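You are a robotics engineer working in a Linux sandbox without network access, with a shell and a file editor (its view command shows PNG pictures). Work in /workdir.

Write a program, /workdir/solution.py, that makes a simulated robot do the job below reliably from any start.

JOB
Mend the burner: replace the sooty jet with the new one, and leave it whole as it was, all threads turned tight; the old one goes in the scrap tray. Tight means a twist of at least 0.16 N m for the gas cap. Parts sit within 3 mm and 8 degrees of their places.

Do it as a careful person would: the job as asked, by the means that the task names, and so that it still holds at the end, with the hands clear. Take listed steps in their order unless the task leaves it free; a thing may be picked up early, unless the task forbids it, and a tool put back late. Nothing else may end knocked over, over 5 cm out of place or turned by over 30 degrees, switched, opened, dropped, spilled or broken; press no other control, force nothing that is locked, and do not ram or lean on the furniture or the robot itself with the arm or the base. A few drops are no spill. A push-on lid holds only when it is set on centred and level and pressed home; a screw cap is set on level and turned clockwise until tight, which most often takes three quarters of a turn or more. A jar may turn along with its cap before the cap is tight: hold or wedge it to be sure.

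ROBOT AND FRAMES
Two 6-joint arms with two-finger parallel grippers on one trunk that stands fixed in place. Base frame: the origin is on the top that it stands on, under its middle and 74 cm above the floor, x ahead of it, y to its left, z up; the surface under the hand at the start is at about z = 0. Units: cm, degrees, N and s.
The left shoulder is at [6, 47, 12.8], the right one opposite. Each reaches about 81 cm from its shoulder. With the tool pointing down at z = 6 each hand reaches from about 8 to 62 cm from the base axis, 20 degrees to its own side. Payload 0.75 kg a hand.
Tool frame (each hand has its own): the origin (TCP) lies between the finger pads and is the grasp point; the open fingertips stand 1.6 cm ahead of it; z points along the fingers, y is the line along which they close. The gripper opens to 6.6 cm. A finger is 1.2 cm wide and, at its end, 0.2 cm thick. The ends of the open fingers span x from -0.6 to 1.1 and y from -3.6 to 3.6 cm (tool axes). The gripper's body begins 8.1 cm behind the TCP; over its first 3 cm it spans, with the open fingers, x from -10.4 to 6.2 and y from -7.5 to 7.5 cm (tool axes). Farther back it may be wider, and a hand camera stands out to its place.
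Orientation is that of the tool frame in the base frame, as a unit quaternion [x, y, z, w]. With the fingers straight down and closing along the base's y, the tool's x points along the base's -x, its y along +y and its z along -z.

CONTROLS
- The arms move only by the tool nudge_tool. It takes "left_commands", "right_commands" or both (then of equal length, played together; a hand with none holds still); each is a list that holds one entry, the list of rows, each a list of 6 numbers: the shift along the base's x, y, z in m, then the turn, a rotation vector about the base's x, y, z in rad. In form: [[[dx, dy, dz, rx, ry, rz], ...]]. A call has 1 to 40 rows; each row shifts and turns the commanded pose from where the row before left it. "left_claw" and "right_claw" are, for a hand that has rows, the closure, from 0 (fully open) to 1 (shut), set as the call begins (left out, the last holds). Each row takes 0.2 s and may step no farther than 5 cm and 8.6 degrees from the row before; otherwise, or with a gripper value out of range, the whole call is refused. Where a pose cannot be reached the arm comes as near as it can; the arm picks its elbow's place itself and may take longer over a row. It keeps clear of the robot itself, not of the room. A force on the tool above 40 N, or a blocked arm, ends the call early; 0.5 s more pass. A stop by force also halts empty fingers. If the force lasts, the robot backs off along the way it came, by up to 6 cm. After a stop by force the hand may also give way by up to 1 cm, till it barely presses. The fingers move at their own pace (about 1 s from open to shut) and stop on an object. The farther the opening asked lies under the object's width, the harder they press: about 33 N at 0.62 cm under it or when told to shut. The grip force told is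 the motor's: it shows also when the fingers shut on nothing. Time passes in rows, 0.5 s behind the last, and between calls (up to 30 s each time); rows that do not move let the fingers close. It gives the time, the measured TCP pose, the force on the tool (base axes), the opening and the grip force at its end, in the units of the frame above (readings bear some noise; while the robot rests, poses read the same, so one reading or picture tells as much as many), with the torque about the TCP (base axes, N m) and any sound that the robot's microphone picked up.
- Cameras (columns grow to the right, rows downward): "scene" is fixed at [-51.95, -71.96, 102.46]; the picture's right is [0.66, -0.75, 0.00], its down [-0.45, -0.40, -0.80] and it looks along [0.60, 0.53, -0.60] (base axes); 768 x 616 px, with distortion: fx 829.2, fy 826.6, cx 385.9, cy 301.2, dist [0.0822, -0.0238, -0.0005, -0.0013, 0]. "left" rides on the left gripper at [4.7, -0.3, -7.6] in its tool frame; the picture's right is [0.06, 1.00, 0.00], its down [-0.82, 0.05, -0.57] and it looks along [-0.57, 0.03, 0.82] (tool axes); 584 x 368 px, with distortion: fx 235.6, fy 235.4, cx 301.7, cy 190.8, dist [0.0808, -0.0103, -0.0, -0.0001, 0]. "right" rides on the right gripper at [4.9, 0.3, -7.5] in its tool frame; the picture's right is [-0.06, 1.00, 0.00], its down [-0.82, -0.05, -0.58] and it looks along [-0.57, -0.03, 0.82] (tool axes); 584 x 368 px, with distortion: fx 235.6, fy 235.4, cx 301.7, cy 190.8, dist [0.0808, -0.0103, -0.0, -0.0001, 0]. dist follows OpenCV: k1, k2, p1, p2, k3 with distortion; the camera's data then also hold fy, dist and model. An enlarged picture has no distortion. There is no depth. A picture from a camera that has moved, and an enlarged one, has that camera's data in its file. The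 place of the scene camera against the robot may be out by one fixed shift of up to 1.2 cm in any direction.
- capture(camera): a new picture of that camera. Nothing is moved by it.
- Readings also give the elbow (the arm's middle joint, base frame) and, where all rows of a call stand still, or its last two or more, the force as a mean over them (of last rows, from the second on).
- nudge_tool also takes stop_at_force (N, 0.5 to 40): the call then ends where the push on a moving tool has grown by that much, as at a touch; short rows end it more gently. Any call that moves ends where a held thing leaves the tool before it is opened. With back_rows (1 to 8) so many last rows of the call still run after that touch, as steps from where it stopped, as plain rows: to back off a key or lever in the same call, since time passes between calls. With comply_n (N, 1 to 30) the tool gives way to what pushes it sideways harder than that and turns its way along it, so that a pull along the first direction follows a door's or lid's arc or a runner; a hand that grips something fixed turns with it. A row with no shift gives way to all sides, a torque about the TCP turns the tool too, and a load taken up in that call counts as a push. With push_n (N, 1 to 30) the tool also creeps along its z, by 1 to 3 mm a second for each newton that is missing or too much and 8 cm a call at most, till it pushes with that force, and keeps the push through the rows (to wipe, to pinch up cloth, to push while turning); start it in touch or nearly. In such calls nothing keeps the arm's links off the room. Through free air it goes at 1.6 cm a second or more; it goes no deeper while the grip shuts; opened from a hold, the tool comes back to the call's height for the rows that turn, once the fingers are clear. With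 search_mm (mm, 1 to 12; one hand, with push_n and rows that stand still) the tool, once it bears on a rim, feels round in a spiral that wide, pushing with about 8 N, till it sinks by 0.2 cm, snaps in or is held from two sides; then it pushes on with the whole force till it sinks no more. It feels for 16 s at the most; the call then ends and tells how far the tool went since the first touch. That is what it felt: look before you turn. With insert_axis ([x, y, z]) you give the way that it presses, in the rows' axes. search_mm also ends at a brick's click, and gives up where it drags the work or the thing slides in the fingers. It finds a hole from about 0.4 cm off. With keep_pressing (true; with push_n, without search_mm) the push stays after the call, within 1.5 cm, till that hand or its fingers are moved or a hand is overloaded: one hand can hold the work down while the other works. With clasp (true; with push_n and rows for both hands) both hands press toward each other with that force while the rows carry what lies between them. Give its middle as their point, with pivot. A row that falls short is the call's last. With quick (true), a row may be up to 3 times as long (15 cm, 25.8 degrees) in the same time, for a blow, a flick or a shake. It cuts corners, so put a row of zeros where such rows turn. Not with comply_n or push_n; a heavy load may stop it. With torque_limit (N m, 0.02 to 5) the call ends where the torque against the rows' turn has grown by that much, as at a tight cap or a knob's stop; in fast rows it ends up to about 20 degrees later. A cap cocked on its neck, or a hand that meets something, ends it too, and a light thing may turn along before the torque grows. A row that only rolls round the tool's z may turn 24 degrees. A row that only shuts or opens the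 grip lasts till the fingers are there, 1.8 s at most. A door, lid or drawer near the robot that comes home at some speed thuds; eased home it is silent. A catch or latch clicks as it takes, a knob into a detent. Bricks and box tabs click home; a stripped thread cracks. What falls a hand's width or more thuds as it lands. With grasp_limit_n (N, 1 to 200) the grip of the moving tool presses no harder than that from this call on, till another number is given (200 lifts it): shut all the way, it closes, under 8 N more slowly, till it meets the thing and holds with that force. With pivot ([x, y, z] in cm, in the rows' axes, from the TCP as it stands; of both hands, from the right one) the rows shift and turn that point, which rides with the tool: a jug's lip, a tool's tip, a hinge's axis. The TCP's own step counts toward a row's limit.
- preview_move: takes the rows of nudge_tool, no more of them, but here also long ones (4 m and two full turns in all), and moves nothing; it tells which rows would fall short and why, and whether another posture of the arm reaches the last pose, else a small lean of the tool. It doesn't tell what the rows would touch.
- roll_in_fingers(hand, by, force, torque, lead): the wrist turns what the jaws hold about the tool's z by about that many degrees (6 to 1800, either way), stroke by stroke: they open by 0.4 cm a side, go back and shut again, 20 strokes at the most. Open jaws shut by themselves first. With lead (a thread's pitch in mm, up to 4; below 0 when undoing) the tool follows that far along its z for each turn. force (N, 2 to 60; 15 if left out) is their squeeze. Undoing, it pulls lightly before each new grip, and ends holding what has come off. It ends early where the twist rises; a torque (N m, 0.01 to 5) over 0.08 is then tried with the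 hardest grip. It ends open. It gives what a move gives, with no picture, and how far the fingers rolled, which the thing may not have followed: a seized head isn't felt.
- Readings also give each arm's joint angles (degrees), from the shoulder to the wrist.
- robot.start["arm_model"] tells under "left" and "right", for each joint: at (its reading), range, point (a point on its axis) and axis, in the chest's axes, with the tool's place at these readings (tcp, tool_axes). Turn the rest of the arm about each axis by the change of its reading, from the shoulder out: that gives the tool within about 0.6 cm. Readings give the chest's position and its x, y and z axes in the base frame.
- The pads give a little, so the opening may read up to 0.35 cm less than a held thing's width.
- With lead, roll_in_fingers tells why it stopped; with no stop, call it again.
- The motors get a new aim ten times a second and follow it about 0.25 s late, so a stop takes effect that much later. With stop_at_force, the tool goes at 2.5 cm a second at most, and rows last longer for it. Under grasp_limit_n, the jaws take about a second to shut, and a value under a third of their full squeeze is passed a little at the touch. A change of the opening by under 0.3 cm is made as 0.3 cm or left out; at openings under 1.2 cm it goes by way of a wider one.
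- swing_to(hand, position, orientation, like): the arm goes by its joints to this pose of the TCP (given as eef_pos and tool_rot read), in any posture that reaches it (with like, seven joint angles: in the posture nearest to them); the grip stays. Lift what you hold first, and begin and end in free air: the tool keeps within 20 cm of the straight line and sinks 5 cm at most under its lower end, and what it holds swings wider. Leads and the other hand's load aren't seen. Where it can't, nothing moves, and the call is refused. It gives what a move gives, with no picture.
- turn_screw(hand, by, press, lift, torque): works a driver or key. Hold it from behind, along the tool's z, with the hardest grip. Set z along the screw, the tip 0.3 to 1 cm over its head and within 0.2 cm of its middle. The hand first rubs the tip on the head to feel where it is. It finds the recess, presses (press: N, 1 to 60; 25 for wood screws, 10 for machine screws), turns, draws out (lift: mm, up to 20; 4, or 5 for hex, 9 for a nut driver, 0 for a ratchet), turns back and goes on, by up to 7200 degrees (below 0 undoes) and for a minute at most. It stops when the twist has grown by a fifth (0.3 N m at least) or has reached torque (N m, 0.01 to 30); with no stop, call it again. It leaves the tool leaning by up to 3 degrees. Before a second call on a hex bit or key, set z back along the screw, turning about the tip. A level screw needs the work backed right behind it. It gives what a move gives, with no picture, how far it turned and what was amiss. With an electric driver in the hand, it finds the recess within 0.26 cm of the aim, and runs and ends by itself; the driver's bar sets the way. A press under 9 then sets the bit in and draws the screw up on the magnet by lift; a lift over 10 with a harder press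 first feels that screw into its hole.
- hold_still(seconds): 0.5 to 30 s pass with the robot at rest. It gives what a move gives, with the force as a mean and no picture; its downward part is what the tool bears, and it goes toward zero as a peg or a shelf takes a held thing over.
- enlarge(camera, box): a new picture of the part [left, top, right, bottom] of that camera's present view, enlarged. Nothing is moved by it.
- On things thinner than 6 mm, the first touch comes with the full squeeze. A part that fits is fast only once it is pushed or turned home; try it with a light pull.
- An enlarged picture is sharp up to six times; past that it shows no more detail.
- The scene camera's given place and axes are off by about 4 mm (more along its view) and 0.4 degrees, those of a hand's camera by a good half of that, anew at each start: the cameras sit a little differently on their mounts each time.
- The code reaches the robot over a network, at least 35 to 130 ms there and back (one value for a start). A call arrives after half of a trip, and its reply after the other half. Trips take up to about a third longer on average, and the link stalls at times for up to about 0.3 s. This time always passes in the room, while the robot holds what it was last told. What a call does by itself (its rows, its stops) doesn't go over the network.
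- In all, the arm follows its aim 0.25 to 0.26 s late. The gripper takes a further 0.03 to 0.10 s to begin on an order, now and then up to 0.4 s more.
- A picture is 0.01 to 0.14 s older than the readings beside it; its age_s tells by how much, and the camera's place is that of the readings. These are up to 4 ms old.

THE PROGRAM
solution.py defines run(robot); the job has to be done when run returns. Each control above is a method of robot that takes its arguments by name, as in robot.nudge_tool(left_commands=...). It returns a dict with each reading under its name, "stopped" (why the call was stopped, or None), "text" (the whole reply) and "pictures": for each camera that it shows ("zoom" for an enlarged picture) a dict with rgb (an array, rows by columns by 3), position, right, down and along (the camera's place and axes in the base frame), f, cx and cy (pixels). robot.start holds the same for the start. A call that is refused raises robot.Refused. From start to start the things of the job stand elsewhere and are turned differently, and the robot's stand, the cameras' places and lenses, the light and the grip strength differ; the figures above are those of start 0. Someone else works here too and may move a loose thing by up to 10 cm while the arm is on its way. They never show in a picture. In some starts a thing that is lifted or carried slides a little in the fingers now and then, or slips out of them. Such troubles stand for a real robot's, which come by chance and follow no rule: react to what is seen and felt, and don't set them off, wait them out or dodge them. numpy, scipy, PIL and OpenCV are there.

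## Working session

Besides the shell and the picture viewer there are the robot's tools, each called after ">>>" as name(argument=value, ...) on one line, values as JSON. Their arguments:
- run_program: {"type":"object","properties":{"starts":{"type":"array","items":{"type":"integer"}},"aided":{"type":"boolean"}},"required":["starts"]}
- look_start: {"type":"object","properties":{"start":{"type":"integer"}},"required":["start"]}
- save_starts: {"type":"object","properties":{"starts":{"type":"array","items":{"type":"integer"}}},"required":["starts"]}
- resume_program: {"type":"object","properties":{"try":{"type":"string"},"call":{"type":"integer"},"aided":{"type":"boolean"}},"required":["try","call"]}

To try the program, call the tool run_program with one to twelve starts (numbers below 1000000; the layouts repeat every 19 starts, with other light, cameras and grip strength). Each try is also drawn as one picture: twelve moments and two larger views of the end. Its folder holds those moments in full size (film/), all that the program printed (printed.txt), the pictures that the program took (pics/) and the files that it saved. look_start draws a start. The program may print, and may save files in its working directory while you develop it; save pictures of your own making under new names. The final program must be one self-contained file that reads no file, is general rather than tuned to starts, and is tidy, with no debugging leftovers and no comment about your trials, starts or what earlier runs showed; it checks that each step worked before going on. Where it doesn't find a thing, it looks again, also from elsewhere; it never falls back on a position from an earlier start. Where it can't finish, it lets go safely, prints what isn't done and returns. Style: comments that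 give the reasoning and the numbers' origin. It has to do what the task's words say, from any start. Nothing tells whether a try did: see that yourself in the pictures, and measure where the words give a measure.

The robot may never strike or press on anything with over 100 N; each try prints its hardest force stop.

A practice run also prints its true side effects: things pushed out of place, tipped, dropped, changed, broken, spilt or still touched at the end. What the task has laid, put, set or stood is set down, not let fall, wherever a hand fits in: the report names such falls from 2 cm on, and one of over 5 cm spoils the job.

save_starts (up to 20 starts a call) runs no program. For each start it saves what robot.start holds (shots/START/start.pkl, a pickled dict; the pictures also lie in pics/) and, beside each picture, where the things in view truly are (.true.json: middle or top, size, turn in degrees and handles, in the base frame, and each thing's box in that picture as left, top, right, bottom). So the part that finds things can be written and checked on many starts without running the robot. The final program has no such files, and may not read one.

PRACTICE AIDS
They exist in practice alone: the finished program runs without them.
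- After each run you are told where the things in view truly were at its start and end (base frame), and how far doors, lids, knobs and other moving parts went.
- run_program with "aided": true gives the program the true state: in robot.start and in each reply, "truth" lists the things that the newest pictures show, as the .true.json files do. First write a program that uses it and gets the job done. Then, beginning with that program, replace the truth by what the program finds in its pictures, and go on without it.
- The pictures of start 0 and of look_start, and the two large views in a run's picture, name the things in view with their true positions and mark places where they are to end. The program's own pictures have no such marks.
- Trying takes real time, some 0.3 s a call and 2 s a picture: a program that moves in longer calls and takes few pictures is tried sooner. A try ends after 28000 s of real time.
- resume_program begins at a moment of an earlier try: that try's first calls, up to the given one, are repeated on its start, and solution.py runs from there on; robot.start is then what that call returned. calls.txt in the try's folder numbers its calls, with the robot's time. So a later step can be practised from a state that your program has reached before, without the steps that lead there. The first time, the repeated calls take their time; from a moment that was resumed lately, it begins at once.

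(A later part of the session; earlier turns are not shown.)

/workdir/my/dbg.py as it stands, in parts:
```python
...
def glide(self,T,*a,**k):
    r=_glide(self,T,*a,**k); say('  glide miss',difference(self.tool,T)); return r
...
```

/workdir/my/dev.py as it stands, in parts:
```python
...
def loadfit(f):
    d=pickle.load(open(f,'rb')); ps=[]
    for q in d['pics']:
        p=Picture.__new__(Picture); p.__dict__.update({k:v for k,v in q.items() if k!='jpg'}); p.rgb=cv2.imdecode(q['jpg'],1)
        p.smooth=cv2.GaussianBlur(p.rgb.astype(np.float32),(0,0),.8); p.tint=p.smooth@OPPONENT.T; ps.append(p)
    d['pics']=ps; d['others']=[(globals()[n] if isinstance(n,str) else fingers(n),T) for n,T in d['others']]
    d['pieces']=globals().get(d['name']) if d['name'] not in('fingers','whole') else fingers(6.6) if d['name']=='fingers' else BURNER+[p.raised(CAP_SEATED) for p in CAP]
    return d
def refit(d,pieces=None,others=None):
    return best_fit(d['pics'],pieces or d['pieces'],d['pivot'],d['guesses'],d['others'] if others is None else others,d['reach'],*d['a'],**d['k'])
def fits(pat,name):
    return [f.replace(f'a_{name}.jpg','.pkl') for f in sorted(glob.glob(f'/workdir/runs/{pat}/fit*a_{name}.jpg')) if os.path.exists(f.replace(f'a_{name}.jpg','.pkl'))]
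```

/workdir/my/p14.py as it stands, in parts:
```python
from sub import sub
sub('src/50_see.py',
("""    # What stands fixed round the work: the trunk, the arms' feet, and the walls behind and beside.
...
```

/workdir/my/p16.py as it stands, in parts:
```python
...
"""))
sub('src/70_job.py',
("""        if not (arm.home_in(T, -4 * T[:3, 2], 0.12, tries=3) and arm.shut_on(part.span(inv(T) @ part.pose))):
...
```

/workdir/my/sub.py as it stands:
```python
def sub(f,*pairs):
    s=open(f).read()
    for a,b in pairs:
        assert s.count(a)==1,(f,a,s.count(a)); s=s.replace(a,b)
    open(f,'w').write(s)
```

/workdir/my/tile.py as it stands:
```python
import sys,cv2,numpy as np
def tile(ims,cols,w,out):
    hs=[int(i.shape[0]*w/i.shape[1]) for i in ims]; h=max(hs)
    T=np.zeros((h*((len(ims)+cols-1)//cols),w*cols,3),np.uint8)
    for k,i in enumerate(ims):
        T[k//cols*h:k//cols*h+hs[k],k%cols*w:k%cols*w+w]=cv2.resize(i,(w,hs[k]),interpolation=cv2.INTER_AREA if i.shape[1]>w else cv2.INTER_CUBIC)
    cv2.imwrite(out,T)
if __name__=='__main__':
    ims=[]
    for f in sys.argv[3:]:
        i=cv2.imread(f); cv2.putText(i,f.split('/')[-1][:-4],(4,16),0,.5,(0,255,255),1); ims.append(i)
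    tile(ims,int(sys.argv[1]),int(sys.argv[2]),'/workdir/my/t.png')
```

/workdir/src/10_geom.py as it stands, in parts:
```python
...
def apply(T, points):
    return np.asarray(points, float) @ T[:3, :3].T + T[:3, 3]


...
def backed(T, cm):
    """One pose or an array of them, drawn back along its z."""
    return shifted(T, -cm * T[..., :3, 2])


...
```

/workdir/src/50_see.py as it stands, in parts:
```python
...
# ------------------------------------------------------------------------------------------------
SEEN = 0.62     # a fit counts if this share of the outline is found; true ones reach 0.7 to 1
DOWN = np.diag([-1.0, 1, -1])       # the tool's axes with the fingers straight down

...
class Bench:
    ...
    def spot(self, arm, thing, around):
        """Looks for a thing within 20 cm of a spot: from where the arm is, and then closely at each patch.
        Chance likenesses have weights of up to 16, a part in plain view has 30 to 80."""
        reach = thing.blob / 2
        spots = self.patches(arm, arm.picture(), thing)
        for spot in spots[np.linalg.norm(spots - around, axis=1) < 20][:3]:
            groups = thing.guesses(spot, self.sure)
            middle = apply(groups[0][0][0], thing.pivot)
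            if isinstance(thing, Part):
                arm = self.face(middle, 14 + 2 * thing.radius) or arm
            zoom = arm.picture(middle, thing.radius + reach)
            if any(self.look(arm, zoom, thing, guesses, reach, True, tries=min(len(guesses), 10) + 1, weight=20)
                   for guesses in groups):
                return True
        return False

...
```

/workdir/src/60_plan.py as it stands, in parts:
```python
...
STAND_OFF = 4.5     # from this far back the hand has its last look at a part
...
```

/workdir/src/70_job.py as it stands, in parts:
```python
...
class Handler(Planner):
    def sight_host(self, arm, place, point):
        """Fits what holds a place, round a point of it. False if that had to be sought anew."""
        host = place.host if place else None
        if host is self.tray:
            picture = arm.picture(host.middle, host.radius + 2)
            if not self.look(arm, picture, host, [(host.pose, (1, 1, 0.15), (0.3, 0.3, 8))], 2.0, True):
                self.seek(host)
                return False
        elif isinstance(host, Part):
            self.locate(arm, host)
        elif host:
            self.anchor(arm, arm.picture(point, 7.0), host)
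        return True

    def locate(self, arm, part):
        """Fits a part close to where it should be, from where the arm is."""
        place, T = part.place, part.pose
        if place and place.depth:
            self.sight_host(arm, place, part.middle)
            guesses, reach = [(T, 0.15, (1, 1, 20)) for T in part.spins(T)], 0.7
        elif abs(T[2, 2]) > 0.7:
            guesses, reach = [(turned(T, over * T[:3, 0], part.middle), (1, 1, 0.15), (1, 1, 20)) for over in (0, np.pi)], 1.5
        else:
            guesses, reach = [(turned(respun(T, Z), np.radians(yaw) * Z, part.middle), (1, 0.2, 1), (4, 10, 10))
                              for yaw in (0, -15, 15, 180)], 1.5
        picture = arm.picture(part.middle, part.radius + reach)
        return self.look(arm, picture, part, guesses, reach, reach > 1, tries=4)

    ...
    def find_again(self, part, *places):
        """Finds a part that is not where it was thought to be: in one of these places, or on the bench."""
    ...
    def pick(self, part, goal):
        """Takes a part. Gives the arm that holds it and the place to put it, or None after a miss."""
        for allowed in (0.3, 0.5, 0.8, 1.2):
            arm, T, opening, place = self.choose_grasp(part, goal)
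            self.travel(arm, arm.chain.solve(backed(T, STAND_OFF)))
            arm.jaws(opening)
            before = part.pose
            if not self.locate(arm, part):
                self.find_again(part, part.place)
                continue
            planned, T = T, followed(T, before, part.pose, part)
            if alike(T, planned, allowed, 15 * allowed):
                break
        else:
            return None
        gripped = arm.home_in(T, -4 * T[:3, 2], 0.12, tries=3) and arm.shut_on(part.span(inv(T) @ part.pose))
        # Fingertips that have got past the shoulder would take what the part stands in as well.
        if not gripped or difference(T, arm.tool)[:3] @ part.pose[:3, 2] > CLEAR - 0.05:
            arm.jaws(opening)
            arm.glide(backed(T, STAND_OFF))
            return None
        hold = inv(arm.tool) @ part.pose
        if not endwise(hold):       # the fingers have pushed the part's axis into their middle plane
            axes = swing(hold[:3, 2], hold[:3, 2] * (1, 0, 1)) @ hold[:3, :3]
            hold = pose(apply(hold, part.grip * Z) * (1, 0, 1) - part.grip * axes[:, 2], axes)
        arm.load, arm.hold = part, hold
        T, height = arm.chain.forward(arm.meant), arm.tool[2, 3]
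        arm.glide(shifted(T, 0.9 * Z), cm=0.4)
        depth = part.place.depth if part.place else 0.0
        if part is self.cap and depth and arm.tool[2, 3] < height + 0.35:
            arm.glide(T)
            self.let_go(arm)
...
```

```bash
cd /workdir && cat src/80_cap.py src/90_run.py; cat my/build.sh; cat my/e7.py my/e8.py; cat my/dbg.py; cat my/sum.py
```

```text
# ------------------------------------------------------------------------------------------------
# The job. As the leaflet shows, the jet hangs loose in the burner's neck, the filter stands on its
# spigot in the jet's head, and the cap is screwed over both: the cap's is the only thread.
# ------------------------------------------------------------------------------------------------
class Job(Handler):
    STROKE = 160        # the last joint turns this far to either side; its stops are at 175
    # Twists (N m) as read at the wrist. TIGHT is the 0.16 asked, plus 0.06 for the joint's friction
    # and 0.03 for noise. AMPLY_TIGHT is aimed for; a weak grip slips a little short of it.
    TIGHT, AMPLY_TIGHT = 0.25, 0.42

    def __init__(self, robot):
        super().__init__(robot)
        self.neck = upright(self.burner, NECK_TOP - JET_HEAD, JET_HEAD)
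        filter_top = NECK_TOP - JET_HEAD + JET_LENGTH - SPIGOT + FILTER_LENGTH
        self.thread = upright(self.burner, CAP_LOOSE, filter_top - CAP_LOOSE)
        self.old_head, self.new_head = (upright(jet, JET_LENGTH - SPIGOT, SPIGOT) for jet in (self.old_jet, self.new_jet))
        self.shelf = upright(self.rack, RACK_TOP - SPIGOT, SPIGOT, ((0, 5.02), (0, -5.02)))
        self.scrap = self.lying_room(self.old_jet, [TRAY_FLOOR * Z], self.tray)

    def over_cap(self, roll):
        """Sets an open hand round the cap's knurl, upright and centred, so that its last joint alone turns it."""
        cap = self.cap
        arm = min(self.arms, key=lambda arm: np.linalg.norm(arm.chain.shoulder - cap.middle))

        def grasp():
            q = arm.chain.solve(pose((*self.burner.pose[:2, 3], cap.pose[2, 3] + cap.grip + 0.9), DOWN))
            return arm.chain.forward(np.r_[q[:5], roll])

        self.travel(arm, arm.chain.solve(backed(grasp(), STAND_OFF)))
        arm.jaws(arm.OPEN)
        self.sight_host(arm, self.thread, cap.middle)
        arm.home_in(grasp(), 3 * Z, 0.08)
        return arm

    def leave_cap(self, arm):
        arm.jaws(self.cap.width + 2)
        arm.glide(backed(arm.chain.forward(arm.meant), STAND_OFF), cm=1.2)

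    def turn_cap(self, height, force=200, **options):
        """Turns the cap, stroke by stroke, till its rim should be at a height. False if that ends early."""
        cap = self.cap
        sense = np.sign(cap.pose[2, 3] - height)        # clockwise is positive
        sink = sense * PITCH * self.STROKE / 180
        arm = self.over_cap(-sense * self.STROKE)
        free = False
        for stroke in range(int(np.ceil((cap.pose[2, 3] - height) / sink))):
            if stroke:
                arm.jaws(cap.width + 2)
                arm.roll(-2 * sense * self.STROKE)
            # A stop comes half a second late, so the cap meets its seat slowly.
            start, step = arm.q[5], 6 if cap.pose[2, 3] - sink < CAP_SEATED + 0.08 else 22
            free = arm.shut_on(cap.width, force) and arm.roll(2 * sense * self.STROKE, sink, step, **options)
            cap.pose[2, 3] = np.clip(cap.pose[2, 3] - PITCH * (arm.q[5] - start) / 360, CAP_SEATED, CAP_LOOSE)
            if not free:
                break
        self.leave_cap(arm)
        return free

    def tighten(self):
        """Turns the seated cap on in steps so small that the soft wrist adds 0.16 N m at most with
        each. True if it has borne the twist asked, as the mean of three readings."""
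        arm = self.over_cap(0)
        twists, borne = [0.0, 0.0], 0.0
        if arm.shut_on(self.cap.width):
            for _ in range(45):
                arm.roll(0.8)
                twists.append(-arm.twist)
                borne = max(borne, np.mean(twists[-3:]))
                if borne > self.TIGHT and twists[-1] > self.AMPLY_TIGHT:
                    break
        self.leave_cap(arm)
        return borne > self.TIGHT

    def take_cap_off(self):
        self.cap.place = self.thread
        for _ in range(6):
            if self.turn_cap(CAP_LOOSE + 0.05):
                try:
                    return self.bring(self.cap, self.standing_room(self.cap))
                except Stuck:
                    pass
            self.inspect(self.cap)
            self.cap.pose[2, 3] = min(self.cap.pose[2, 3], CAP_LOOSE)
        raise Failed("the gas cap does not come off")

    def take_filter_out(self):
        for part, place in ((self.old_jet, self.neck), (self.filter, self.old_head)):
            part.place, part.pose = place, place.poses[0, 0]
        self.bring(self.filter, self.shelf)

    def install(self, part, place):
        for _ in range(3):
            self.bring(part, place)
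            if self.inspect(part) and self.sits(part, place):
                return
        raise Failed(f"the {part.name} does not sit right")

    def put_cap_on(self):
        """The cap is run down with half the grip, which slips at the seat, and is tightened only once
        it is seen to be down. One that binds on the way is taken off and set on anew."""
        for attempt in range(3):
            if attempt:
                self.take_cap_off()
            self.install(self.cap, self.thread)
            for _ in range(4):
                self.turn_cap(CAP_SEATED - 0.25, force=16, torque_limit=0.1)
                if self.inspect(self.cap) and self.cap.pose[2, 3] < CAP_SEATED + 0.15 and self.tighten():
                    return
        raise Failed("the gas cap does not screw home")

    def check_scrap(self):
        """Someone may have moved the sooty jet since, or the tray with the jet in it."""
        jet = self.old_jet
        inside = inv(self.tray.pose) @ jet.pose
        self.seek(self.tray)
        jet.pose = self.tray.pose @ inside
        if not self.locate(self.active, jet):
            self.find_again(jet)
        if not self.sits(jet, self.scrap):
            self.bring(jet, self.scrap)

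    def stand_back(self):
        """Sets down or lets go of what the working hand may still hold, and takes it clear."""
        arm = self.active
        if arm and arm.load:
            self.put(arm, self.any_room(arm))
        elif arm and self.cap.pose is not None and np.linalg.norm(arm.tool[:3, 3] - self.cap.middle) < 3:
            self.leave_cap(arm)
        if self.active:
            self.park(self.active)


def run(robot):
    job = Job(robot)
    steps = [
        ("look over the bench", job.survey),
        ("take the gas cap off", job.take_cap_off),
        ("stand the filter in the rack", job.take_filter_out),
        ("lay the sooty jet in the scrap tray", lambda: job.bring(job.old_jet, job.scrap)),
        ("fit the new jet", lambda: job.install(job.new_jet, job.neck)),
        ("fit the filter", lambda: job.install(job.filter, job.new_head)),
        ("screw the gas cap on tight", job.put_cap_on),
        ("check the scrap tray", job.check_scrap),
    ]
    try:
        while steps:
            steps[0][1]()
            steps.pop(0)
        print("The burner is mended, and the sooty jet lies in the scrap tray.")
    except (Failed, robot.Refused) as trouble:
        print(f"Stopped because {trouble}. Not done: {'; '.join(name for name, _ in steps)}.")
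    try:
        job.stand_back()
    except (Failed, robot.Refused) as trouble:
        print(f"The hands are not clear, because {trouble}.")
#!/bin/bash
# usage: build.sh [extra files appended]  (no args: the final program)
cd /workdir
if [ $# -eq 0 ]; then cat src/[0-9]*.py > solution.py; else cat src/[0-8]*.py "$@" > solution.py; fi
python3 -m py_compile solution.py && wc -l solution.py


def _snapper(n):
    f=getattr(Job,n)
    def g(self,*a,**k):
        tag=n+''.join('_'+x.name.replace(' ','') for x in a if hasattr(x,'name'))
        BENCH[0]=self; say('>>',tag)
        try: r=f(self,*a,**k)
        except Failed as e: say('FAILED',tag,repr(e)); raise
        snap(self,tag); return r
    setattr(Job,n,g)
for _n in ('survey','take_cap_off','take_filter_out','install','put_cap_on','check_scrap','bring'): _snapper(_n)
trace(Job,'inspect','tighten','stand_back')
_run=run
def run(robot):
    L=lambda v:{k:L(x) for k,x in v.items() if k not in('rgb','truth','text')} if isinstance(v,dict) else np.asarray(v).tolist()
    open('snap_start.txt','w').write(repr(L(robot.start)))
    try: _run(Spy(robot))
    except Exception: print(traceback.format_exc()[-500:]); say(traceback.format_exc())


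# deliberate drops, one in each bring
DROP=dict(armed=False,rng=None,n=0)
WHICH=range(6)
_bring=Job.bring
def bring(self,part,goal):
    if DROP['rng'] is None: DROP['rng']=np.random.default_rng(int(abs(self.robot.start['left_eef_pos'][0]*1000+self.robot.start['right_eef_pos'][2]*77777)))
    DROP['armed']=DROP['n'] in WHICH; DROP['n']+=1
    return _bring(self,part,goal)
Job.bring=bring
_put=Handler.put
def put(self,arm,place):
    DROP['go']=DROP['armed']; DROP['armed']=False
    return _put(self,arm,place)
Handler.put=put
_send=Arm.send
def send(self,steps,**o):
    if DROP.get('go') and self.load and len(steps)>3:
        DROP['go']=False; k=int(min(DROP['rng'].integers(3,9),len(steps)-1)); _send(self,steps[:k],**o); say('DROP',self.load.name,self.load.middle)
        z=[[[0]*6]*2]; c=f'{self.side}_claw'; m=f'{self.side}_commands'
        self.robot.nudge_tool(**{m:z,c:float(1-(self.opening+1)/6.6)}); self.robot.nudge_tool(**{m:z,c:1.0})
        self.note(self.robot.hold_still(seconds=.5)); self.forget_aim()
        return _send(self,[np.zeros(6)])
    return _send(self,steps,**o)
Arm.send=send


# ---- development only ----
import pickle, time, traceback, os
np.set_printoptions(precision=2,suppress=True,linewidth=200)
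LOG=open('log.txt','w'); NOW=[0.]; NFIT=[0]; NCALL=[0]; BENCH=[None]
def say(*a):
    print(f'{NOW[0]:6.1f} #{NCALL[0]}',*a,file=LOG,flush=True)
def overlay(p,scene,text=''):
    im=(255*(p.rgb[:,:,::-1]/255.)**.75).astype(np.uint8).copy()
    pieces,T=scene[0]; o=Outline(p,pieces,T,scene[1:])
    if len(o.points):
        px,n=o.place(T); m,_,w=o.match(T,3)
        for a,b,c in zip(px,m,w):
            ok=c>.3 and np.linalg.norm(a-b)<1.5
            cv2.circle(im,tuple((a*16).astype(int)),14,(0,255,255) if ok else (255,0,255),-1,cv2.LINE_AA,4)
    cv2.putText(im,text,(5,16),0,.55,(255,255,255),1)
    return im
def nameof(q): return next((n for n in ('BURNER','CAP','FILTER','OLD_JET','NEW_JET','RACK','TRAY','LEAFLET') if len(globals()[n])==len(q) and all(a.middle is b.middle for a,b in zip(q,globals()[n]))),None)
_best_fit=best_fit
def best_fit(pictures,pieces,pivot,guesses,others,reach,*a,**k):
    t=time.process_time(); f=_best_fit(pictures,pieces,pivot,guesses,others,reach,*a,**k); NFIT[0]+=1
    name=nameof(pieces) or ('fingers' if len(pieces)==4 else 'whole')
    G=guesses[0][0]; d=apply(f.pose,pivot)-apply(G,pivot)
    say(f'  fit{NFIT[0]} {name} sup {f.support:.2f} at',apply(f.pose,pivot),'moved',d,'rot',np.degrees(rotvec(f.pose@inv(G))).round(1),'z',f.pose[:3,2],f'{time.process_time()-t:.1f}s')
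    for i,p in enumerate(pictures): cv2.imwrite(f'fit{NFIT[0]:03d}{"abc"[i]}_{name}.jpg',overlay(p,[(pieces,f.pose)]+list(others),f'{NFIT[0]} {name} {f.support:.2f}'),[1,88])
    pickle.dump(dict(pics=[{k:v for k,v in p.__dict__.items() if k not in('smooth','tint','rgb')}|dict(jpg=cv2.imencode('.png',p.rgb)[1]) for p in pictures],name=name,pivot=pivot,guesses=guesses,others=[(nameof(q) or float(q[0].corners[0,1]*2+.02),T) for q,T in others],held=bool(BENCH[0] and any(a.load and nameof(a.load.pieces)==name for a in BENCH[0].arms)),reach=reach,a=a,k=k,pose=f.pose,support=f.support),open(f'fit{NFIT[0]:03d}.pkl','wb')) if KEEP else None
    return f
KEEP=True
class Spy:
    def __init__(s,robot): s._r=robot; s.start=robot.start; s.Refused=robot.Refused; s.truth={}
    def __getattr__(s,n):
        f=getattr(s._r,n)
        def g(**k):
            r=f(**k); NOW[0]=r.get('time_s',NOW[0]); NCALL[0]+=1; s.last=r
            for t in r.get('truth',[]) or []:
                if 'centre' in t:
                    o=s.truth.get(t['name']); s.truth[t['name']]=t
                    if not o or any(o.get(k)!=t.get(k) for k in('centre','yaw','tilt')): say('    truth',t['name'],t['centre'],t.get('yaw'),t.get('tilt'))
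            if n not in('capture','enlarge'):
                h='left' if 'left_commands' in k else 'right' if 'right_commands' in k else (BENCH[0].active.side if BENCH[0] and BENCH[0].active else 'right')
                o={a:round(b,2) if isinstance(b,float) else b for a,b in k.items() if 'commands' not in a and b!=200}; snd=[l for l in r['text'].split('\n') if 'sound' in l or 'heard' in l or 'felt' in l]; snd+=[l for l in r['text'].split('\n') if 'first touch' in l]
                say('   ',n[:5],h[0],len(k.get(h+'_commands',[[]])[0]),o or '','F',np.array(r[h+'_contact_force']).round(0),'Tz',round(-Rotation.from_quat(r[h+'_tool_rot']).as_matrix()[:,2]@r[h+'_ft_torque'],2),'op',r[h+'_opening'],'STOP '+r['stopped'] if r['stopped'] else '',*snd)
            return r
        return g
def trace(cls,*names):
    for n in names:
        def w(f,n):
            def g(self,*a,**k):
                say('>',n,*[getattr(x,'name',None) or getattr(x,'side','') for x in a if hasattr(x,'name') or hasattr(x,'side')])
                if isinstance(self,Bench): BENCH[0]=self
                return f(self,*a,**k)
            return g
        setattr(cls,n,w(getattr(cls,n),n))
_home=Arm.home_in
def home_in(self,T,back,tol,point=np.zeros(3),tries=5):
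    play=self.play; out=[]
    def p(*a,**k):
        r=play(*a,**k); out.append(apply(self.tool,point)-apply(T,point)); return r
    self.play=p
    try: return _home(self,T,back,tol,point,tries)
    finally: del self.play; say('  home_in',tol,*out,'rot',difference(self.tool,T)[3:].round(1))
Arm.home_in=home_in
trace(Bench,'seek','learn','park'); trace(Handler,'pick','put','insert','find_again'); trace(Job,'turn_cap','over_cap')
_glide=Arm.glide
def glide(self,T,*a,**k):
    r=_glide(self,T,*a,**k); say('  glide miss',difference(self.tool,T)); return r
Arm.glide=glide
_travel=Arm.travel
def travel(self,q,scene):
    _travel(self,q,scene); say('  travel miss',difference(self.tool,self.chain.forward(q)))
Arm.travel=travel
_cg=Planner.choose_grasp
def cg(self,part,place):
    arm,T,op,to=r=_cg(self,part,place); h=inv(T)@part.pose
    say(f'  grasp {arm.side} slant {999 if endwise(h) else np.degrees(np.arctan2(-h[0,2],-h[2,2])):.0f} spread {op-part.span(h):.2f} lean {angle(T[:3,2],-Z):.0f} side {np.degrees(np.arcsin(T[2,1])):.0f}',arm.chain.solve(T).round(),'' if to is place else 'STAGE'); return r
Planner.choose_grasp=cg
def snap(job,tag):
    L=lambda a:None if a is None else np.asarray(a).tolist()
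    pl={id(v):k for k,v in job.__dict__.items() if isinstance(v,Place)}
    st=dict(call=NCALL[0],active=job.active and job.active.side,things={t.name:(L(t.pose),pl.get(id(getattr(t,'place',None)))) for t in job.things},
      arms=[{k:L(getattr(a,k)) for k in('errors','mount','told_mount','q','aim','meant','doubt','way','hold','opening')}|dict(load=a.load and a.load.name) for a in job.arms])
    open(f'snap_{tag}.txt','w').write(repr(st)); say('SNAP',tag)
def restore(robot,st,start):
    keep=robot.start; robot.start=start; job=Job(robot); job.sure=.15; BENCH[0]=job; NCALL[0]=st['call']
    for t in job.things:
        T,p=st['things'][t.name]; t.pose=None if T is None else np.array(T); t.place=p and getattr(job,p)
    for a,d in zip(job.arms,st['arms']):
        for k,v in d.items(): setattr(a,k,np.array(v) if isinstance(v,list) else v)
        a.load=next((t for t in job.things if t.name==d['load']),None); a.chain.set_errors(a.errors)
        if a.side==st['active']: job.active=a
    return job

import sys,re
for run in sys.argv[1:]:
    print('=====',run); L=open(run+'/log.txt').read().split('\n'); after=False; tight=False; tw=[]; caps=[]
    for l in L:
        m=re.search(r'fit\d+ (\w+) sup ([\d.]+)',l); show=False
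        if 'SNAP survey' in l: after=True; print(l)
        if m and float(m[2])<.78 and (after or m[1] in('whole','fingers')): show=True; l=l[:l.find(' rot ')]
        if re.search(r'STOP|DROP|FAILED|find_again|STAGE|sound|heard|Trace|Error|hold_',l): show=True; l=re.sub(r'stopped in row|; the commanded pose is now the measured one|\(\w+ hand\)|\'insert_axis.*?\]','',l)
        if after and '> seek' in l: show=True
        if '  grasp ' in l and (float(re.search(r'spread ([\d.]+)',l)[1])<1.7): show=True
        if '> tighten' in l: tight=True; tw=[]
        if tight and re.search(r'nudge . 2  F',l): tw.append(re.search(r'Tz (\S+)',l)[1])
        if tight and 'glide miss' in l: tight=False; print('   tighten Tz',*tw)
        if 'truth gas cap' in l: caps.append(l.split(']')[1].split()[0]+'@'+l.split(']')[0].split()[-1])
        if 'SNAP install_gascap' in l: caps[:]=caps[-1:]
        if 'SNAP put_cap_on' in l: print('   cap yaw',*caps)
        if show: print(l[:190])
```

```bash
cd /workdir && cat my/dev.py my/t31.py my/sub.py; ls runs | tail -15; du -sh runs; df -h /workdir | tail -1
```

```text
import json,glob,sys,os,pickle,time
sys.path.insert(0,'/workdir/my')
from tile import tile
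for _f in sorted(glob.glob('/workdir/src/[0-8]*.py')): exec(compile(open(_f).read(),_f,'exec'))
np.set_printoptions(precision=3,suppress=True,linewidth=200)
def loadpic(f):
    f=f[:-4] if f.endswith('.png') else f
    if not os.path.exists(f+'.json'):
        a,b=f.split("/"); f=(glob.glob(f"/workdir/runs/{a}/pics/{b}*.json") or glob.glob(f"/workdir/runs/{a}*/pics/{b}*.json"))[0][:-5]
    c=json.load(open(f+'.json')); c['rgb']=cv2.imread(f+'.png')[:,:,::-1].copy(); return Picture(c)
def overlay(p,scene,k=2,text='',only=None):
    im=cv2.resize(p.rgb[:,:,::-1],None,fx=k,fy=k,interpolation=cv2.INTER_CUBIC)
    im=(255*(im/255.)**.75).astype(np.uint8)
    for i,(pieces,T) in enumerate(scene[:only]):
        if not any(q.outline for q in pieces): continue
        o=Outline(p,pieces,T,scene[:i]+scene[i+1:])
        if not len(o.points): continue
        px,n=o.place(T); m,_,w=o.match(T,3)
        for a,b,c in zip(px,m,w):
            ok=c>.3 and np.linalg.norm(a-b)<1.5
            cv2.circle(im,tuple(((a+.5)*k*16-8).astype(int)),int(16*max(1,k*.7)),(0,255,255) if ok else (255,0,255),-1,cv2.LINE_AA,4)
    cv2.putText(im,text,(5,14*k),0,.45*k,(255,255,255),k)
    return im
def truths(s):
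    d={}
    for f in glob.glob(f'/workdir/shots/{s}/pics/*.true.json'):
        j=json.load(open(f))
        for t in (j if isinstance(j,list) else j.get('things',j.get('truth',[]))):
            if 'centre' in t: d[t['name']]=t
    return d
def loadcal(run,n,side,tag='survey'):
    """a picture of a run with the camera's pose as calibrated at that snap"""
    p=loadpic(f'{run}/{picno(run,n):03d}'); st=eval(open(f'/workdir/runs/{run}/snap_{tag}.txt').read()); a=st['arms'][side=='right']
    s=pickle.load(open(f"/workdir/shots/{int(run.split('start')[1])%19}/start.pkl",'rb'))
    told,ch=(Chain(s['arm_model'][side],np.array(s['chest position'])) for _ in range(2)); ch.set_errors(np.array(a['errors']))
    tool=ch.forward(told.solve(p.camera@inv(np.array(a['told_mount'])))); p.camera=tool@np.array(a['mount'])
    return p,tool,st
def picno(run,call):
    calls=[int(l.split()[0]) for l in open(f'/workdir/runs/{run}/calls.txt') if l.split()[-1] in('capture','enlarge')]
    files=sorted(int(os.path.basename(f)[:3]) for f in glob.glob(f'/workdir/runs/{run}/pics/*.png') if not os.path.basename(f).startswith('000'))
    assert len(calls)==len(files),(len(calls),len(files))
    return files[calls.index(call)]
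def loadfit(f):
    d=pickle.load(open(f,'rb')); ps=[]
    for q in d['pics']:
        p=Picture.__new__(Picture); p.__dict__.update({k:v for k,v in q.items() if k!='jpg'}); p.rgb=cv2.imdecode(q['jpg'],1)
        p.smooth=cv2.GaussianBlur(p.rgb.astype(np.float32),(0,0),.8); p.tint=p.smooth@OPPONENT.T; ps.append(p)
    d['pics']=ps; d['others']=[(globals()[n] if isinstance(n,str) else fingers(n),T) for n,T in d['others']]
    d['pieces']=globals().get(d['name']) if d['name'] not in('fingers','whole') else fingers(6.6) if d['name']=='fingers' else BURNER+[p.raised(CAP_SEATED) for p in CAP]
    return d
def refit(d,pieces=None,others=None):
    return best_fit(d['pics'],pieces or d['pieces'],d['pivot'],d['guesses'],d['others'] if others is None else others,d['reach'],*d['a'],**d['k'])
def fits(pat,name):
    return [f.replace(f'a_{name}.jpg','.pkl') for f in sorted(glob.glob(f'/workdir/runs/{pat}/fit*a_{name}.jpg')) if os.path.exists(f.replace(f'a_{name}.jpg','.pkl'))]
from dev import *
pat=sys.argv[1]
for name in sys.argv[2:] or ('FILTER','CAP','OLD_JET','NEW_JET','RACK','TRAY','BURNER','whole','fingers'):
  rows=[]
  for f in fits(pat,name):
    d=loadfit(f); r=refit(d); pv=d['pivot']
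    rows.append((d['support'],r.support,np.linalg.norm(apply(r.pose,pv)-apply(d['pose'],pv)),f[14:]))
  rows.sort(); good=[r for r in rows if r[0]>=.8]
  print(name,len(rows),'good: old',np.percentile([r[0] for r in good],[0,10,50]),'new',np.percentile([r[1] for r in good],[0,10,50]),'moved',np.percentile([r[2] for r in good],[50,90,100]))
  print('   ',*[f'{a:.2f}>{b:.2f}({c:.2f},{f[4:].replace("start","").replace("/fit",":")[:-4]})' for a,b,c,f in rows if a<.8])
def sub(f,*pairs):
    s=open(f).read()
    for a,b in pairs:
        assert s.count(a)==1,(f,a,s.count(a)); s=s.replace(a,b)
    open(f,'w').write(s)
027_start40
027_start41
027_start42
027_start43
027_start44
027_start45
027_start46
027_start47
027_start48
027_start49
028_start48
029_start48
030_start48
031_start48
032_start48
3.1G	runs
/dev/vda        252G  4.6G   77G   6% /
```

```bash
cd /workdir && export OMP_NUM_THREADS=1 && cat > my/t41.py <<'E'
from dev import *
for name in ('NEW_JET','OLD_JET'):
  rows=[]
  for f in fits('027_*',name):
    d=loadfit(f)
    if d['held'] or d['reach']!=0.7: continue
    r=refit(d); pv=d['pivot']; G=d['guesses'][0][0]
    rows.append((round(r.weight),round(r.support,2),round(r.weight/(r.support-.5+1e-9)),round(float(np.linalg.norm(apply(r.pose,pv*2)-apply(G,pv*2))),2)))
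  rows.sort(); print(name,len(rows),*[f'{a}/{b}/{c}/{d}' for a,b,c,d in rows])
E
cd my && python3 t41.py
```

```text
NEW_JET 60 4/0.62/32/0.26 6/0.66/37/0.11 6/0.69/35/0.06 10/0.76/37/0.2 11/0.74/47/0.12 11/1.0/22/0.19 12/0.93/28/0.18 13/0.82/40/0.17 14/0.85/40/0.14 15/0.86/43/0.22 17/0.87/46/0.08 17/1.0/34/0.01 18/0.81/58/0.19 18/0.97/37/0.09 19/0.77/71/0.16 21/0.93/48/0.07 22/0.89/57/0.04 25/0.92/59/0.02 27/0.92/65/0.05 27/0.93/61/0.06 27/0.93/63/0.03 27/0.98/56/0.11 29/0.92/69/0.05 29/0.98/61/0.05 30/0.96/66/0.04 30/1.0/61/0.04 32/1.0/64/0.02 33/0.96/73/0.06 34/1.0/67/0.21 34/1.0/68/0.07 36/0.99/73/0.06 36/1.0/71/0.07 44/0.92/105/0.06 51/0.97/110/0.11 51/0.98/106/0.09 52/0.96/111/0.06 52/0.96/113/0.07 52/0.97/109/0.06 53/0.95/119/0.15 53/0.99/108/0.03 53/1.0/107/0.02 54/0.99/109/0.02 54/0.99/110/0.06 54/0.99/111/0.02 54/0.99/111/0.04 54/0.99/111/0.08 54/1.0/108/0.02 54/1.0/108/0.02 54/1.0/109/0.03 55/1.0/110/0.04 55/1.0/110/0.09 55/1.0/111/0.06 56/0.97/121/0.14 56/0.98/117/0.05 56/1.0/112/0.04 59/0.98/122/0.09 59/0.99/120/0.05 59/1.0/118/0.03 59/1.0/118/0.04 60/1.0/119/0.05
OLD_JET 25 10/0.95/23/0.02 12/0.9/31/0.07 15/0.91/36/0.02 16/0.97/35/0.01 18/0.93/42/0.02 18/0.95/41/0.02 22/0.94/51/0.01 27/0.97/58/0.04 28/1.0/57/0.05 29/1.0/58/0.03 30/1.0/59/0.05 31/0.99/62/0.04 44/0.98/93/0.06 46/0.99/94/0.11 46/1.0/92/0.03 46/1.0/93/0.08 50/0.99/101/0.06 50/0.99/101/0.13 50/0.99/102/0.08 50/1.0/101/0.1 51/1.0/102/0.04 51/1.0/102/0.04 51/1.0/102/0.06 51/1.0/102/0.07 51/1.0/102/0.12
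```

```bash
cd /workdir && cat > my/p17.py <<'E'
from sub import sub
sub('src/70_job.py',
("""            self.locate(arm, host)
""","""            self.locate(arm, host, weight=PLAIN)        # if little of it shows, its known pose is the better one
"""),
("""    def locate(self, arm, part):
""","""    def locate(self, arm, part, **demands):
"""),
("reach > 1, tries=4)","reach > 1, tries=4, **demands)"),
("""        for allowed in (0.3, 0.5, 0.8, 1.2):
""","""        # A part that keeps being found at the same spot may show badly from here, so the demands ease.
        for allowed, support in ((0.3, SEEN), (0.5, SEEN), (0.8, 0.55), (1.2, 0.5)):
"""),
("""            if not self.locate(arm, part):
                self.find_again(part, part.place)
                continue
""","""            if not self.locate(arm, part, support=support):
                self.find_again(part, part.place)
                continue
"""),
("""            arm.glide(backed(T, STAND_OFF))
            return None
""","""            arm.glide(backed(T, STAND_OFF))
            if not gripped:
                self.find_again(part, part.place)
            return None
"""))
sub('src/50_see.py',
("""SEEN = 0.62     # a fit counts if this share of the outline is found; true ones reach 0.7 to 1
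""","""SEEN = 0.62     # a fit counts if this share of the outline is found; shade and glare may hide a third
PLAIN = 20      # the weight of a fit that has 40 points of outline, all found, or more points and some missing
"""),
("""        \"\"\"Looks for a thing within 20 cm of a spot: from where the arm is, and then closely at each patch.
        Chance likenesses have weights of up to 16, a part in plain view has 30 to 80.\"\"\"
""","""        \"\"\"Looks for a thing within 20 cm of a spot: from where the arm is, and then closely at each patch.
        It has to be in plain view, as a few edges can match by chance.\"\"\"
"""),
("weight=20)","weight=PLAIN)"))
sub('src/90_run.py',
("""    except (Failed, robot.Refused) as trouble:
        print(f"Stopped""","""    except Exception as trouble:        # whatever it is, the hands are still to be cleared
        print(f"Stopped"""),
("""    except (Failed, robot.Refused) as trouble:
        print(f"The hands""","""    except Exception as trouble:
        print(f"The hands"""))
E
PYTHONPATH=my python3 my/p17.py && my/build.sh my/dbg.py src/90_run.py my/e7.py
```

```text
1798 solution.py
```

>>> run_program(starts=[48,50,51,52,53,54,55,56,57,58,59,60], aided=true)

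```text
start 48: the program ran to its end; ended at 555 s after 286 calls; force stops 0; side effects: none; picture: runs/033_start48/film.png
truly, at the start (base frame, cm): new jet middle [38.5, 4.4, 0.6], turned -57.0 degrees; gas cap middle [27.0, 2.0, 15.8], turned -90.0 degrees; scrap tray top [27.0, 38.0, 0.4], turned -90.0 degrees; scrap tray middle [27.0, 38.0, 1.4], turned -90.0 degrees; leaflet middle [63.2, 4.8, 13.3], turned -92.0 degrees
truly, at the end (base frame, cm): gas cap middle [27.0, 2.0, 15.8], turned 81.0 degrees; sooty jet middle [26.9, 38.4, 1.0], turned -101.0 degrees; scrap tray top [27.0, 38.0, 0.4], turned -90.0 degrees; scrap tray middle [27.0, 38.0, 1.4], turned -90.0 degrees
The burner is mended, and the sooty jet lies in the scrap tray.

start 50: the program ran to its end; ended at 560 s after 281 calls; force stops 0; side effects: none; picture: runs/033_start50/film.png
truly, at the start (base frame, cm): new jet middle [9.3, -15.1, 0.6], turned 160.0 degrees; gas cap middle [22.0, -13.0, 15.8], turned -90.0 degrees; scrap tray top [22.0, 23.0, 0.4], turned -90.0 degrees; leaflet middle [52.6, -16.8, 13.3], turned -91.0 degrees; scrap tray middle [22.0, 23.0, 1.4], turned -90.0 degrees
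truly, at the end (base frame, cm): gas cap middle [22.0, -13.0, 15.8], turned 46.0 degrees; sooty jet middle [21.4, 23.0, 1.0], turned 96.0 degrees; scrap tray top [22.0, 23.0, 0.4], turned -90.0 degrees; scrap tray middle [22.0, 23.0, 1.4], turned -90.0 degrees; leaflet middle [52.6, -16.8, 13.3], turned -91.0 degrees
The burner is mended, and the sooty jet lies in the scrap tray.

start 51: the program ran to its end; ended at 597 s after 305 calls; force stops 0; side effects: none; picture: runs/033_start51/film.png
truly, at the start (base frame, cm): new jet middle [15.6, -13.1, 0.6], turned 36.0 degrees; gas cap middle [22.0, -3.0, 15.8], turned -90.0 degrees; scrap tray top [22.0, 33.0, 0.4], turned -90.0 degrees; leaflet middle [49.3, -6.4, 13.3], turned -107.0 degrees; scrap tray middle [22.0, 33.0, 1.4], turned -90.0 degrees
truly, at the end (base frame, cm): gas cap middle [22.0, -3.0, 15.8], turned 30.0 degrees; sooty jet middle [22.1, 33.4, 1.0], turned -101.0 degrees; scrap tray top [22.0, 33.0, 0.4], turned -90.0 degrees; scrap tray middle [22.0, 33.0, 1.4], turned -90.0 degrees
truly, parts that move: ball valve lever turns from 90 (shut) to 0 (open) degrees: 0 at the start, 0 to 0 on the way, 0 at the end
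The burner is mended, and the sooty jet lies in the scrap tray.

start 52: the program ran to its end; ended at 570 s after 297 calls; force stops 0; side effects: none; picture: runs/033_start52/film.png
truly, at the start (base frame, cm): new jet middle [14.3, -26.2, 0.6], turned -65.0 degrees; gas cap middle [22.0, -3.0, 15.8], turned -90.0 degrees; scrap tray top [22.0, 33.0, 0.4], turned -90.0 degrees; scrap tray middle [22.0, 33.0, 1.4], turned -90.0 degrees; leaflet middle [59.4, -14.1, 13.3], turned -81.0 degrees
truly, at the end (base frame, cm): gas cap middle [22.0, -3.0, 15.8], turned -10.0 degrees; sooty jet middle [21.6, 33.0, 1.0], turned 96.0 degrees; scrap tray top [22.0, 33.0, 0.4], turned -90.0 degrees; scrap tray middle [22.0, 33.0, 1.4], turned -90.0 degrees; ball valve lever middle [63.2, -57.0, 4.8], turned to 0.0 degrees (shut 90.0, open 0.0)
truly, parts that move: ball valve lever turns from 90 (shut) to 0 (open) degrees: 0 at the start, 0 to 0 on the way, 0 at the end
The burner is mended, and the sooty jet lies in the scrap tray.

start 53: the program ran to its end; ended at 544 s after 289 calls; force stops 0; side effects: none; picture: runs/033_start53/film.png
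truly, at the start (base frame, cm): new jet middle [12.3, -28.2, 0.6], turned -144.0 degrees; gas cap middle [22.0, -13.0, 15.8], turned -90.0 degrees; scrap tray top [22.0, 23.0, 0.4], turned -90.0 degrees; leaflet middle [51.8, -21.8, 13.3], turned -102.0 degrees; scrap tray middle [22.0, 23.0, 1.4], turned -90.0 degrees
truly, at the end (base frame, cm): gas cap middle [22.0, -13.0, 15.8], turned 42.0 degrees; sooty jet middle [22.3, 23.0, 1.0], turned 170.0 degrees; scrap tray top [22.0, 23.0, 0.4], turned -90.0 degrees; scrap tray middle [22.0, 23.0, 1.4], turned -90.0 degrees; leaflet middle [51.8, -21.8, 13.3], turned -102.0 degrees
The burner is mended, and the sooty jet lies in the scrap tray.

start 54: the program ran to its end; ended at 559 s after 275 calls; force stops 0; side effects: none; picture: runs/033_start54/film.png
truly, at the start (base frame, cm): new jet middle [34.3, -9.0, 0.6], turned -150.0 degrees; gas cap middle [22.0, -8.0, 15.8], turned -90.0 degrees; scrap tray top [22.0, 28.0, 0.4], turned -90.0 degrees; scrap tray middle [22.0, 28.0, 1.4], turned -90.0 degrees; leaflet middle [61.4, -6.3, 13.3], turned -98.0 degrees
truly, at the end (base frame, cm): gas cap middle [22.0, -8.0, 15.8], turned 41.0 degrees; sooty jet middle [22.4, 28.0, 1.0], turned 170.0 degrees; scrap tray top [22.0, 28.0, 0.4], turned -90.0 degrees; scrap tray middle [22.0, 28.0, 1.4], turned -90.0 degrees
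The burner is mended, and the sooty jet lies in the scrap tray.

start 55: the program ran to its end; ended at 483 s after 258 calls; force stops 0; side effects: none; picture: runs/033_start55/film.png
truly, at the start (base frame, cm): new jet middle [32.5, -28.0, 0.6], turned 160.0 degrees; gas cap middle [27.0, -8.0, 15.8], turned -90.0 degrees; sooty jet middle [27.0, -8.0, 12.8], turned -90.0 degrees; scrap tray top [27.0, 28.0, 0.4], turned -90.0 degrees; scrap tray middle [27.0, 28.0, 1.4], turned -90.0 degrees; leaflet middle [63.5, -9.3, 13.3], turned -107.0 degrees
truly, at the end (base frame, cm): new jet middle [27.0, -8.0, 12.8], turned 29.0 degrees; gas cap middle [27.0, -8.0, 15.8], turned 38.0 degrees; sooty jet middle [27.3, 27.9, 1.0], turned 170.0 degrees; scrap tray top [27.0, 28.0, 0.4], turned -90.0 degrees; scrap tray middle [27.0, 28.0, 1.4], turned -90.0 degrees
The burner is mended, and the sooty jet lies in the scrap tray.

start 56: the program ran to its end; ended at 590 s after 297 calls; force stops 0; side effects: none; picture: runs/033_start56/film.png
truly, at the start (base frame, cm): new jet middle [11.6, -27.2, 0.6], turned -87.0 degrees; gas cap middle [22.0, 2.0, 15.8], turned -90.0 degrees; scrap tray top [22.0, 38.0, 0.4], turned -90.0 degrees; leaflet middle [50.0, -0.2, 13.3], turned -76.0 degrees; scrap tray middle [22.0, 38.0, 1.4], turned -90.0 degrees; ball valve lever middle [63.2, -52.0, 4.8], turned to 0.0 degrees (shut 90.0, open 0.0)
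truly, at the end (base frame, cm): gas cap middle [22.0, 2.0, 15.8], turned 74.0 degrees; sooty jet middle [22.3, 38.0, 1.0], turned 170.0 degrees; scrap tray top [22.0, 38.0, 0.4], turned -90.0 degrees; scrap tray middle [22.0, 38.0, 1.4], turned -90.0 degrees; ball valve lever middle [63.2, -52.0, 4.8], turned to 0.0 degrees (shut 90.0, open 0.0)
truly, parts that move: ball valve lever turns from 90 (shut) to 0 (open) degrees: 0 at the start, 0 to 0 on the way, 0 at the end
The burner is mended, and the sooty jet lies in the scrap tray.

start 57: the program ran to its end; ended at 580 s after 285 calls; force stops 0; side effects: none; picture: runs/033_start57/film.png
truly, at the start (base frame, cm): new jet middle [24.2, -4.5, 1.0], turned 98.0 degrees; gas cap middle [27.0, 2.0, 15.8], turned -90.0 degrees; scrap tray top [27.0, 38.0, 0.4], turned -90.0 degrees; scrap tray middle [27.0, 38.0, 1.4], turned -90.0 degrees; leaflet middle [52.1, 1.7, 13.3], turned -92.0 degrees
truly, at the end (base frame, cm): gas cap middle [27.0, 2.0, 15.8], turned 81.0 degrees; sooty jet middle [26.9, 37.5, 1.0], turned -174.0 degrees; scrap tray top [27.0, 38.0, 0.4], turned -90.0 degrees; scrap tray middle [27.0, 38.0, 1.4], turned -90.0 degrees
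truly, parts that move: ball valve lever turns from 90 (shut) to 0 (open) degrees: 0 at the start, 0 to 0 on the way, 0 at the end
The burner is mended, and the sooty jet lies in the scrap tray.

start 58: the program ran to its end; ended at 534 s after 287 calls; force stops 0; side effects: none; picture: runs/033_start58/film.png
truly, at the start (base frame, cm): new jet middle [44.5, -18.5, 0.6], turned -82.0 degrees; gas cap middle [27.0, 2.0, 15.8], turned -90.0 degrees; scrap tray top [27.0, 38.0, 0.4], turned -90.0 degrees; scrap tray middle [27.0, 38.0, 1.4], turned -90.0 degrees; leaflet middle [63.1, 10.3, 13.3], turned -96.0 degrees
truly, at the end (base frame, cm): gas cap middle [27.0, 2.0, 15.8], turned 47.0 degrees; sooty jet middle [27.0, 38.4, 1.0], turned -100.0 degrees; scrap tray top [27.0, 38.0, 0.4], turned -90.0 degrees; scrap tray middle [27.0, 38.0, 1.4], turned -90.0 degrees
truly, parts that move: ball valve lever turns from 90 (shut) to 0 (open) degrees: 0 at the start, 0 to 0 on the way, 0 at the end
The burner is mended, and the sooty jet lies in the scrap tray.

start 59: the program ran to its end; ended at 544 s after 267 calls; force stops 0; side effects: none; picture: runs/033_start59/film.png
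truly, at the start (base frame, cm): new jet middle [25.0, -37.4, 0.6], turned 81.0 degrees; gas cap middle [22.0, -8.0, 15.8], turned -90.0 degrees; scrap tray top [22.0, 28.0, 0.4], turned -90.0 degrees; scrap tray middle [22.0, 28.0, 1.4], turned -90.0 degrees
truly, at the end (base frame, cm): gas cap middle [22.0, -8.0, 15.8], turned 77.0 degrees; sooty jet middle [22.3, 28.1, 1.0], turned 169.0 degrees; scrap tray top [22.0, 28.0, 0.4], turned -90.0 degrees; scrap tray middle [22.0, 28.0, 1.4], turned -90.0 degrees
truly, parts that move: ball valve lever turns from 90 (shut) to 0 (open) degrees: 0 at the start, 0 to 0 on the way, 0 at the end
The burner is mended, and the sooty jet lies in the scrap tray.

start 60: the program ran to its end; ended at 671 s after 333 calls; force stops 0; side effects: none; picture: runs/033_start60/film.png
truly, at the start (base frame, cm): new jet middle [16.7, -12.5, 0.6], turned 83.0 degrees; gas cap middle [22.0, 2.0, 15.8], turned -90.0 degrees; scrap tray top [22.0, 38.0, 0.4], turned -90.0 degrees; scrap tray middle [22.0, 38.0, 1.4], turned -90.0 degrees; ball valve lever middle [63.2, -52.0, 4.8], turned to 0.0 degrees (shut 90.0, open 0.0)
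truly, at the end (base frame, cm): gas cap middle [22.0, 2.0, 15.8], turned 69.0 degrees; sooty jet middle [22.4, 37.9, 1.0], turned 172.0 degrees; scrap tray top [22.0, 38.0, 0.4], turned -90.0 degrees; scrap tray middle [22.0, 38.0, 1.4], turned -90.0 degrees; ball valve lever middle [63.2, -52.0, 4.8], turned to 0.0 degrees (shut 90.0, open 0.0)
truly, parts that move: ball valve lever turns from 90 (shut) to 0 (open) degrees: 0 at the start, 0 to 0 on the way, 0 at the end
The burner is mended, and the sooty jet lies in the scrap tray.
```

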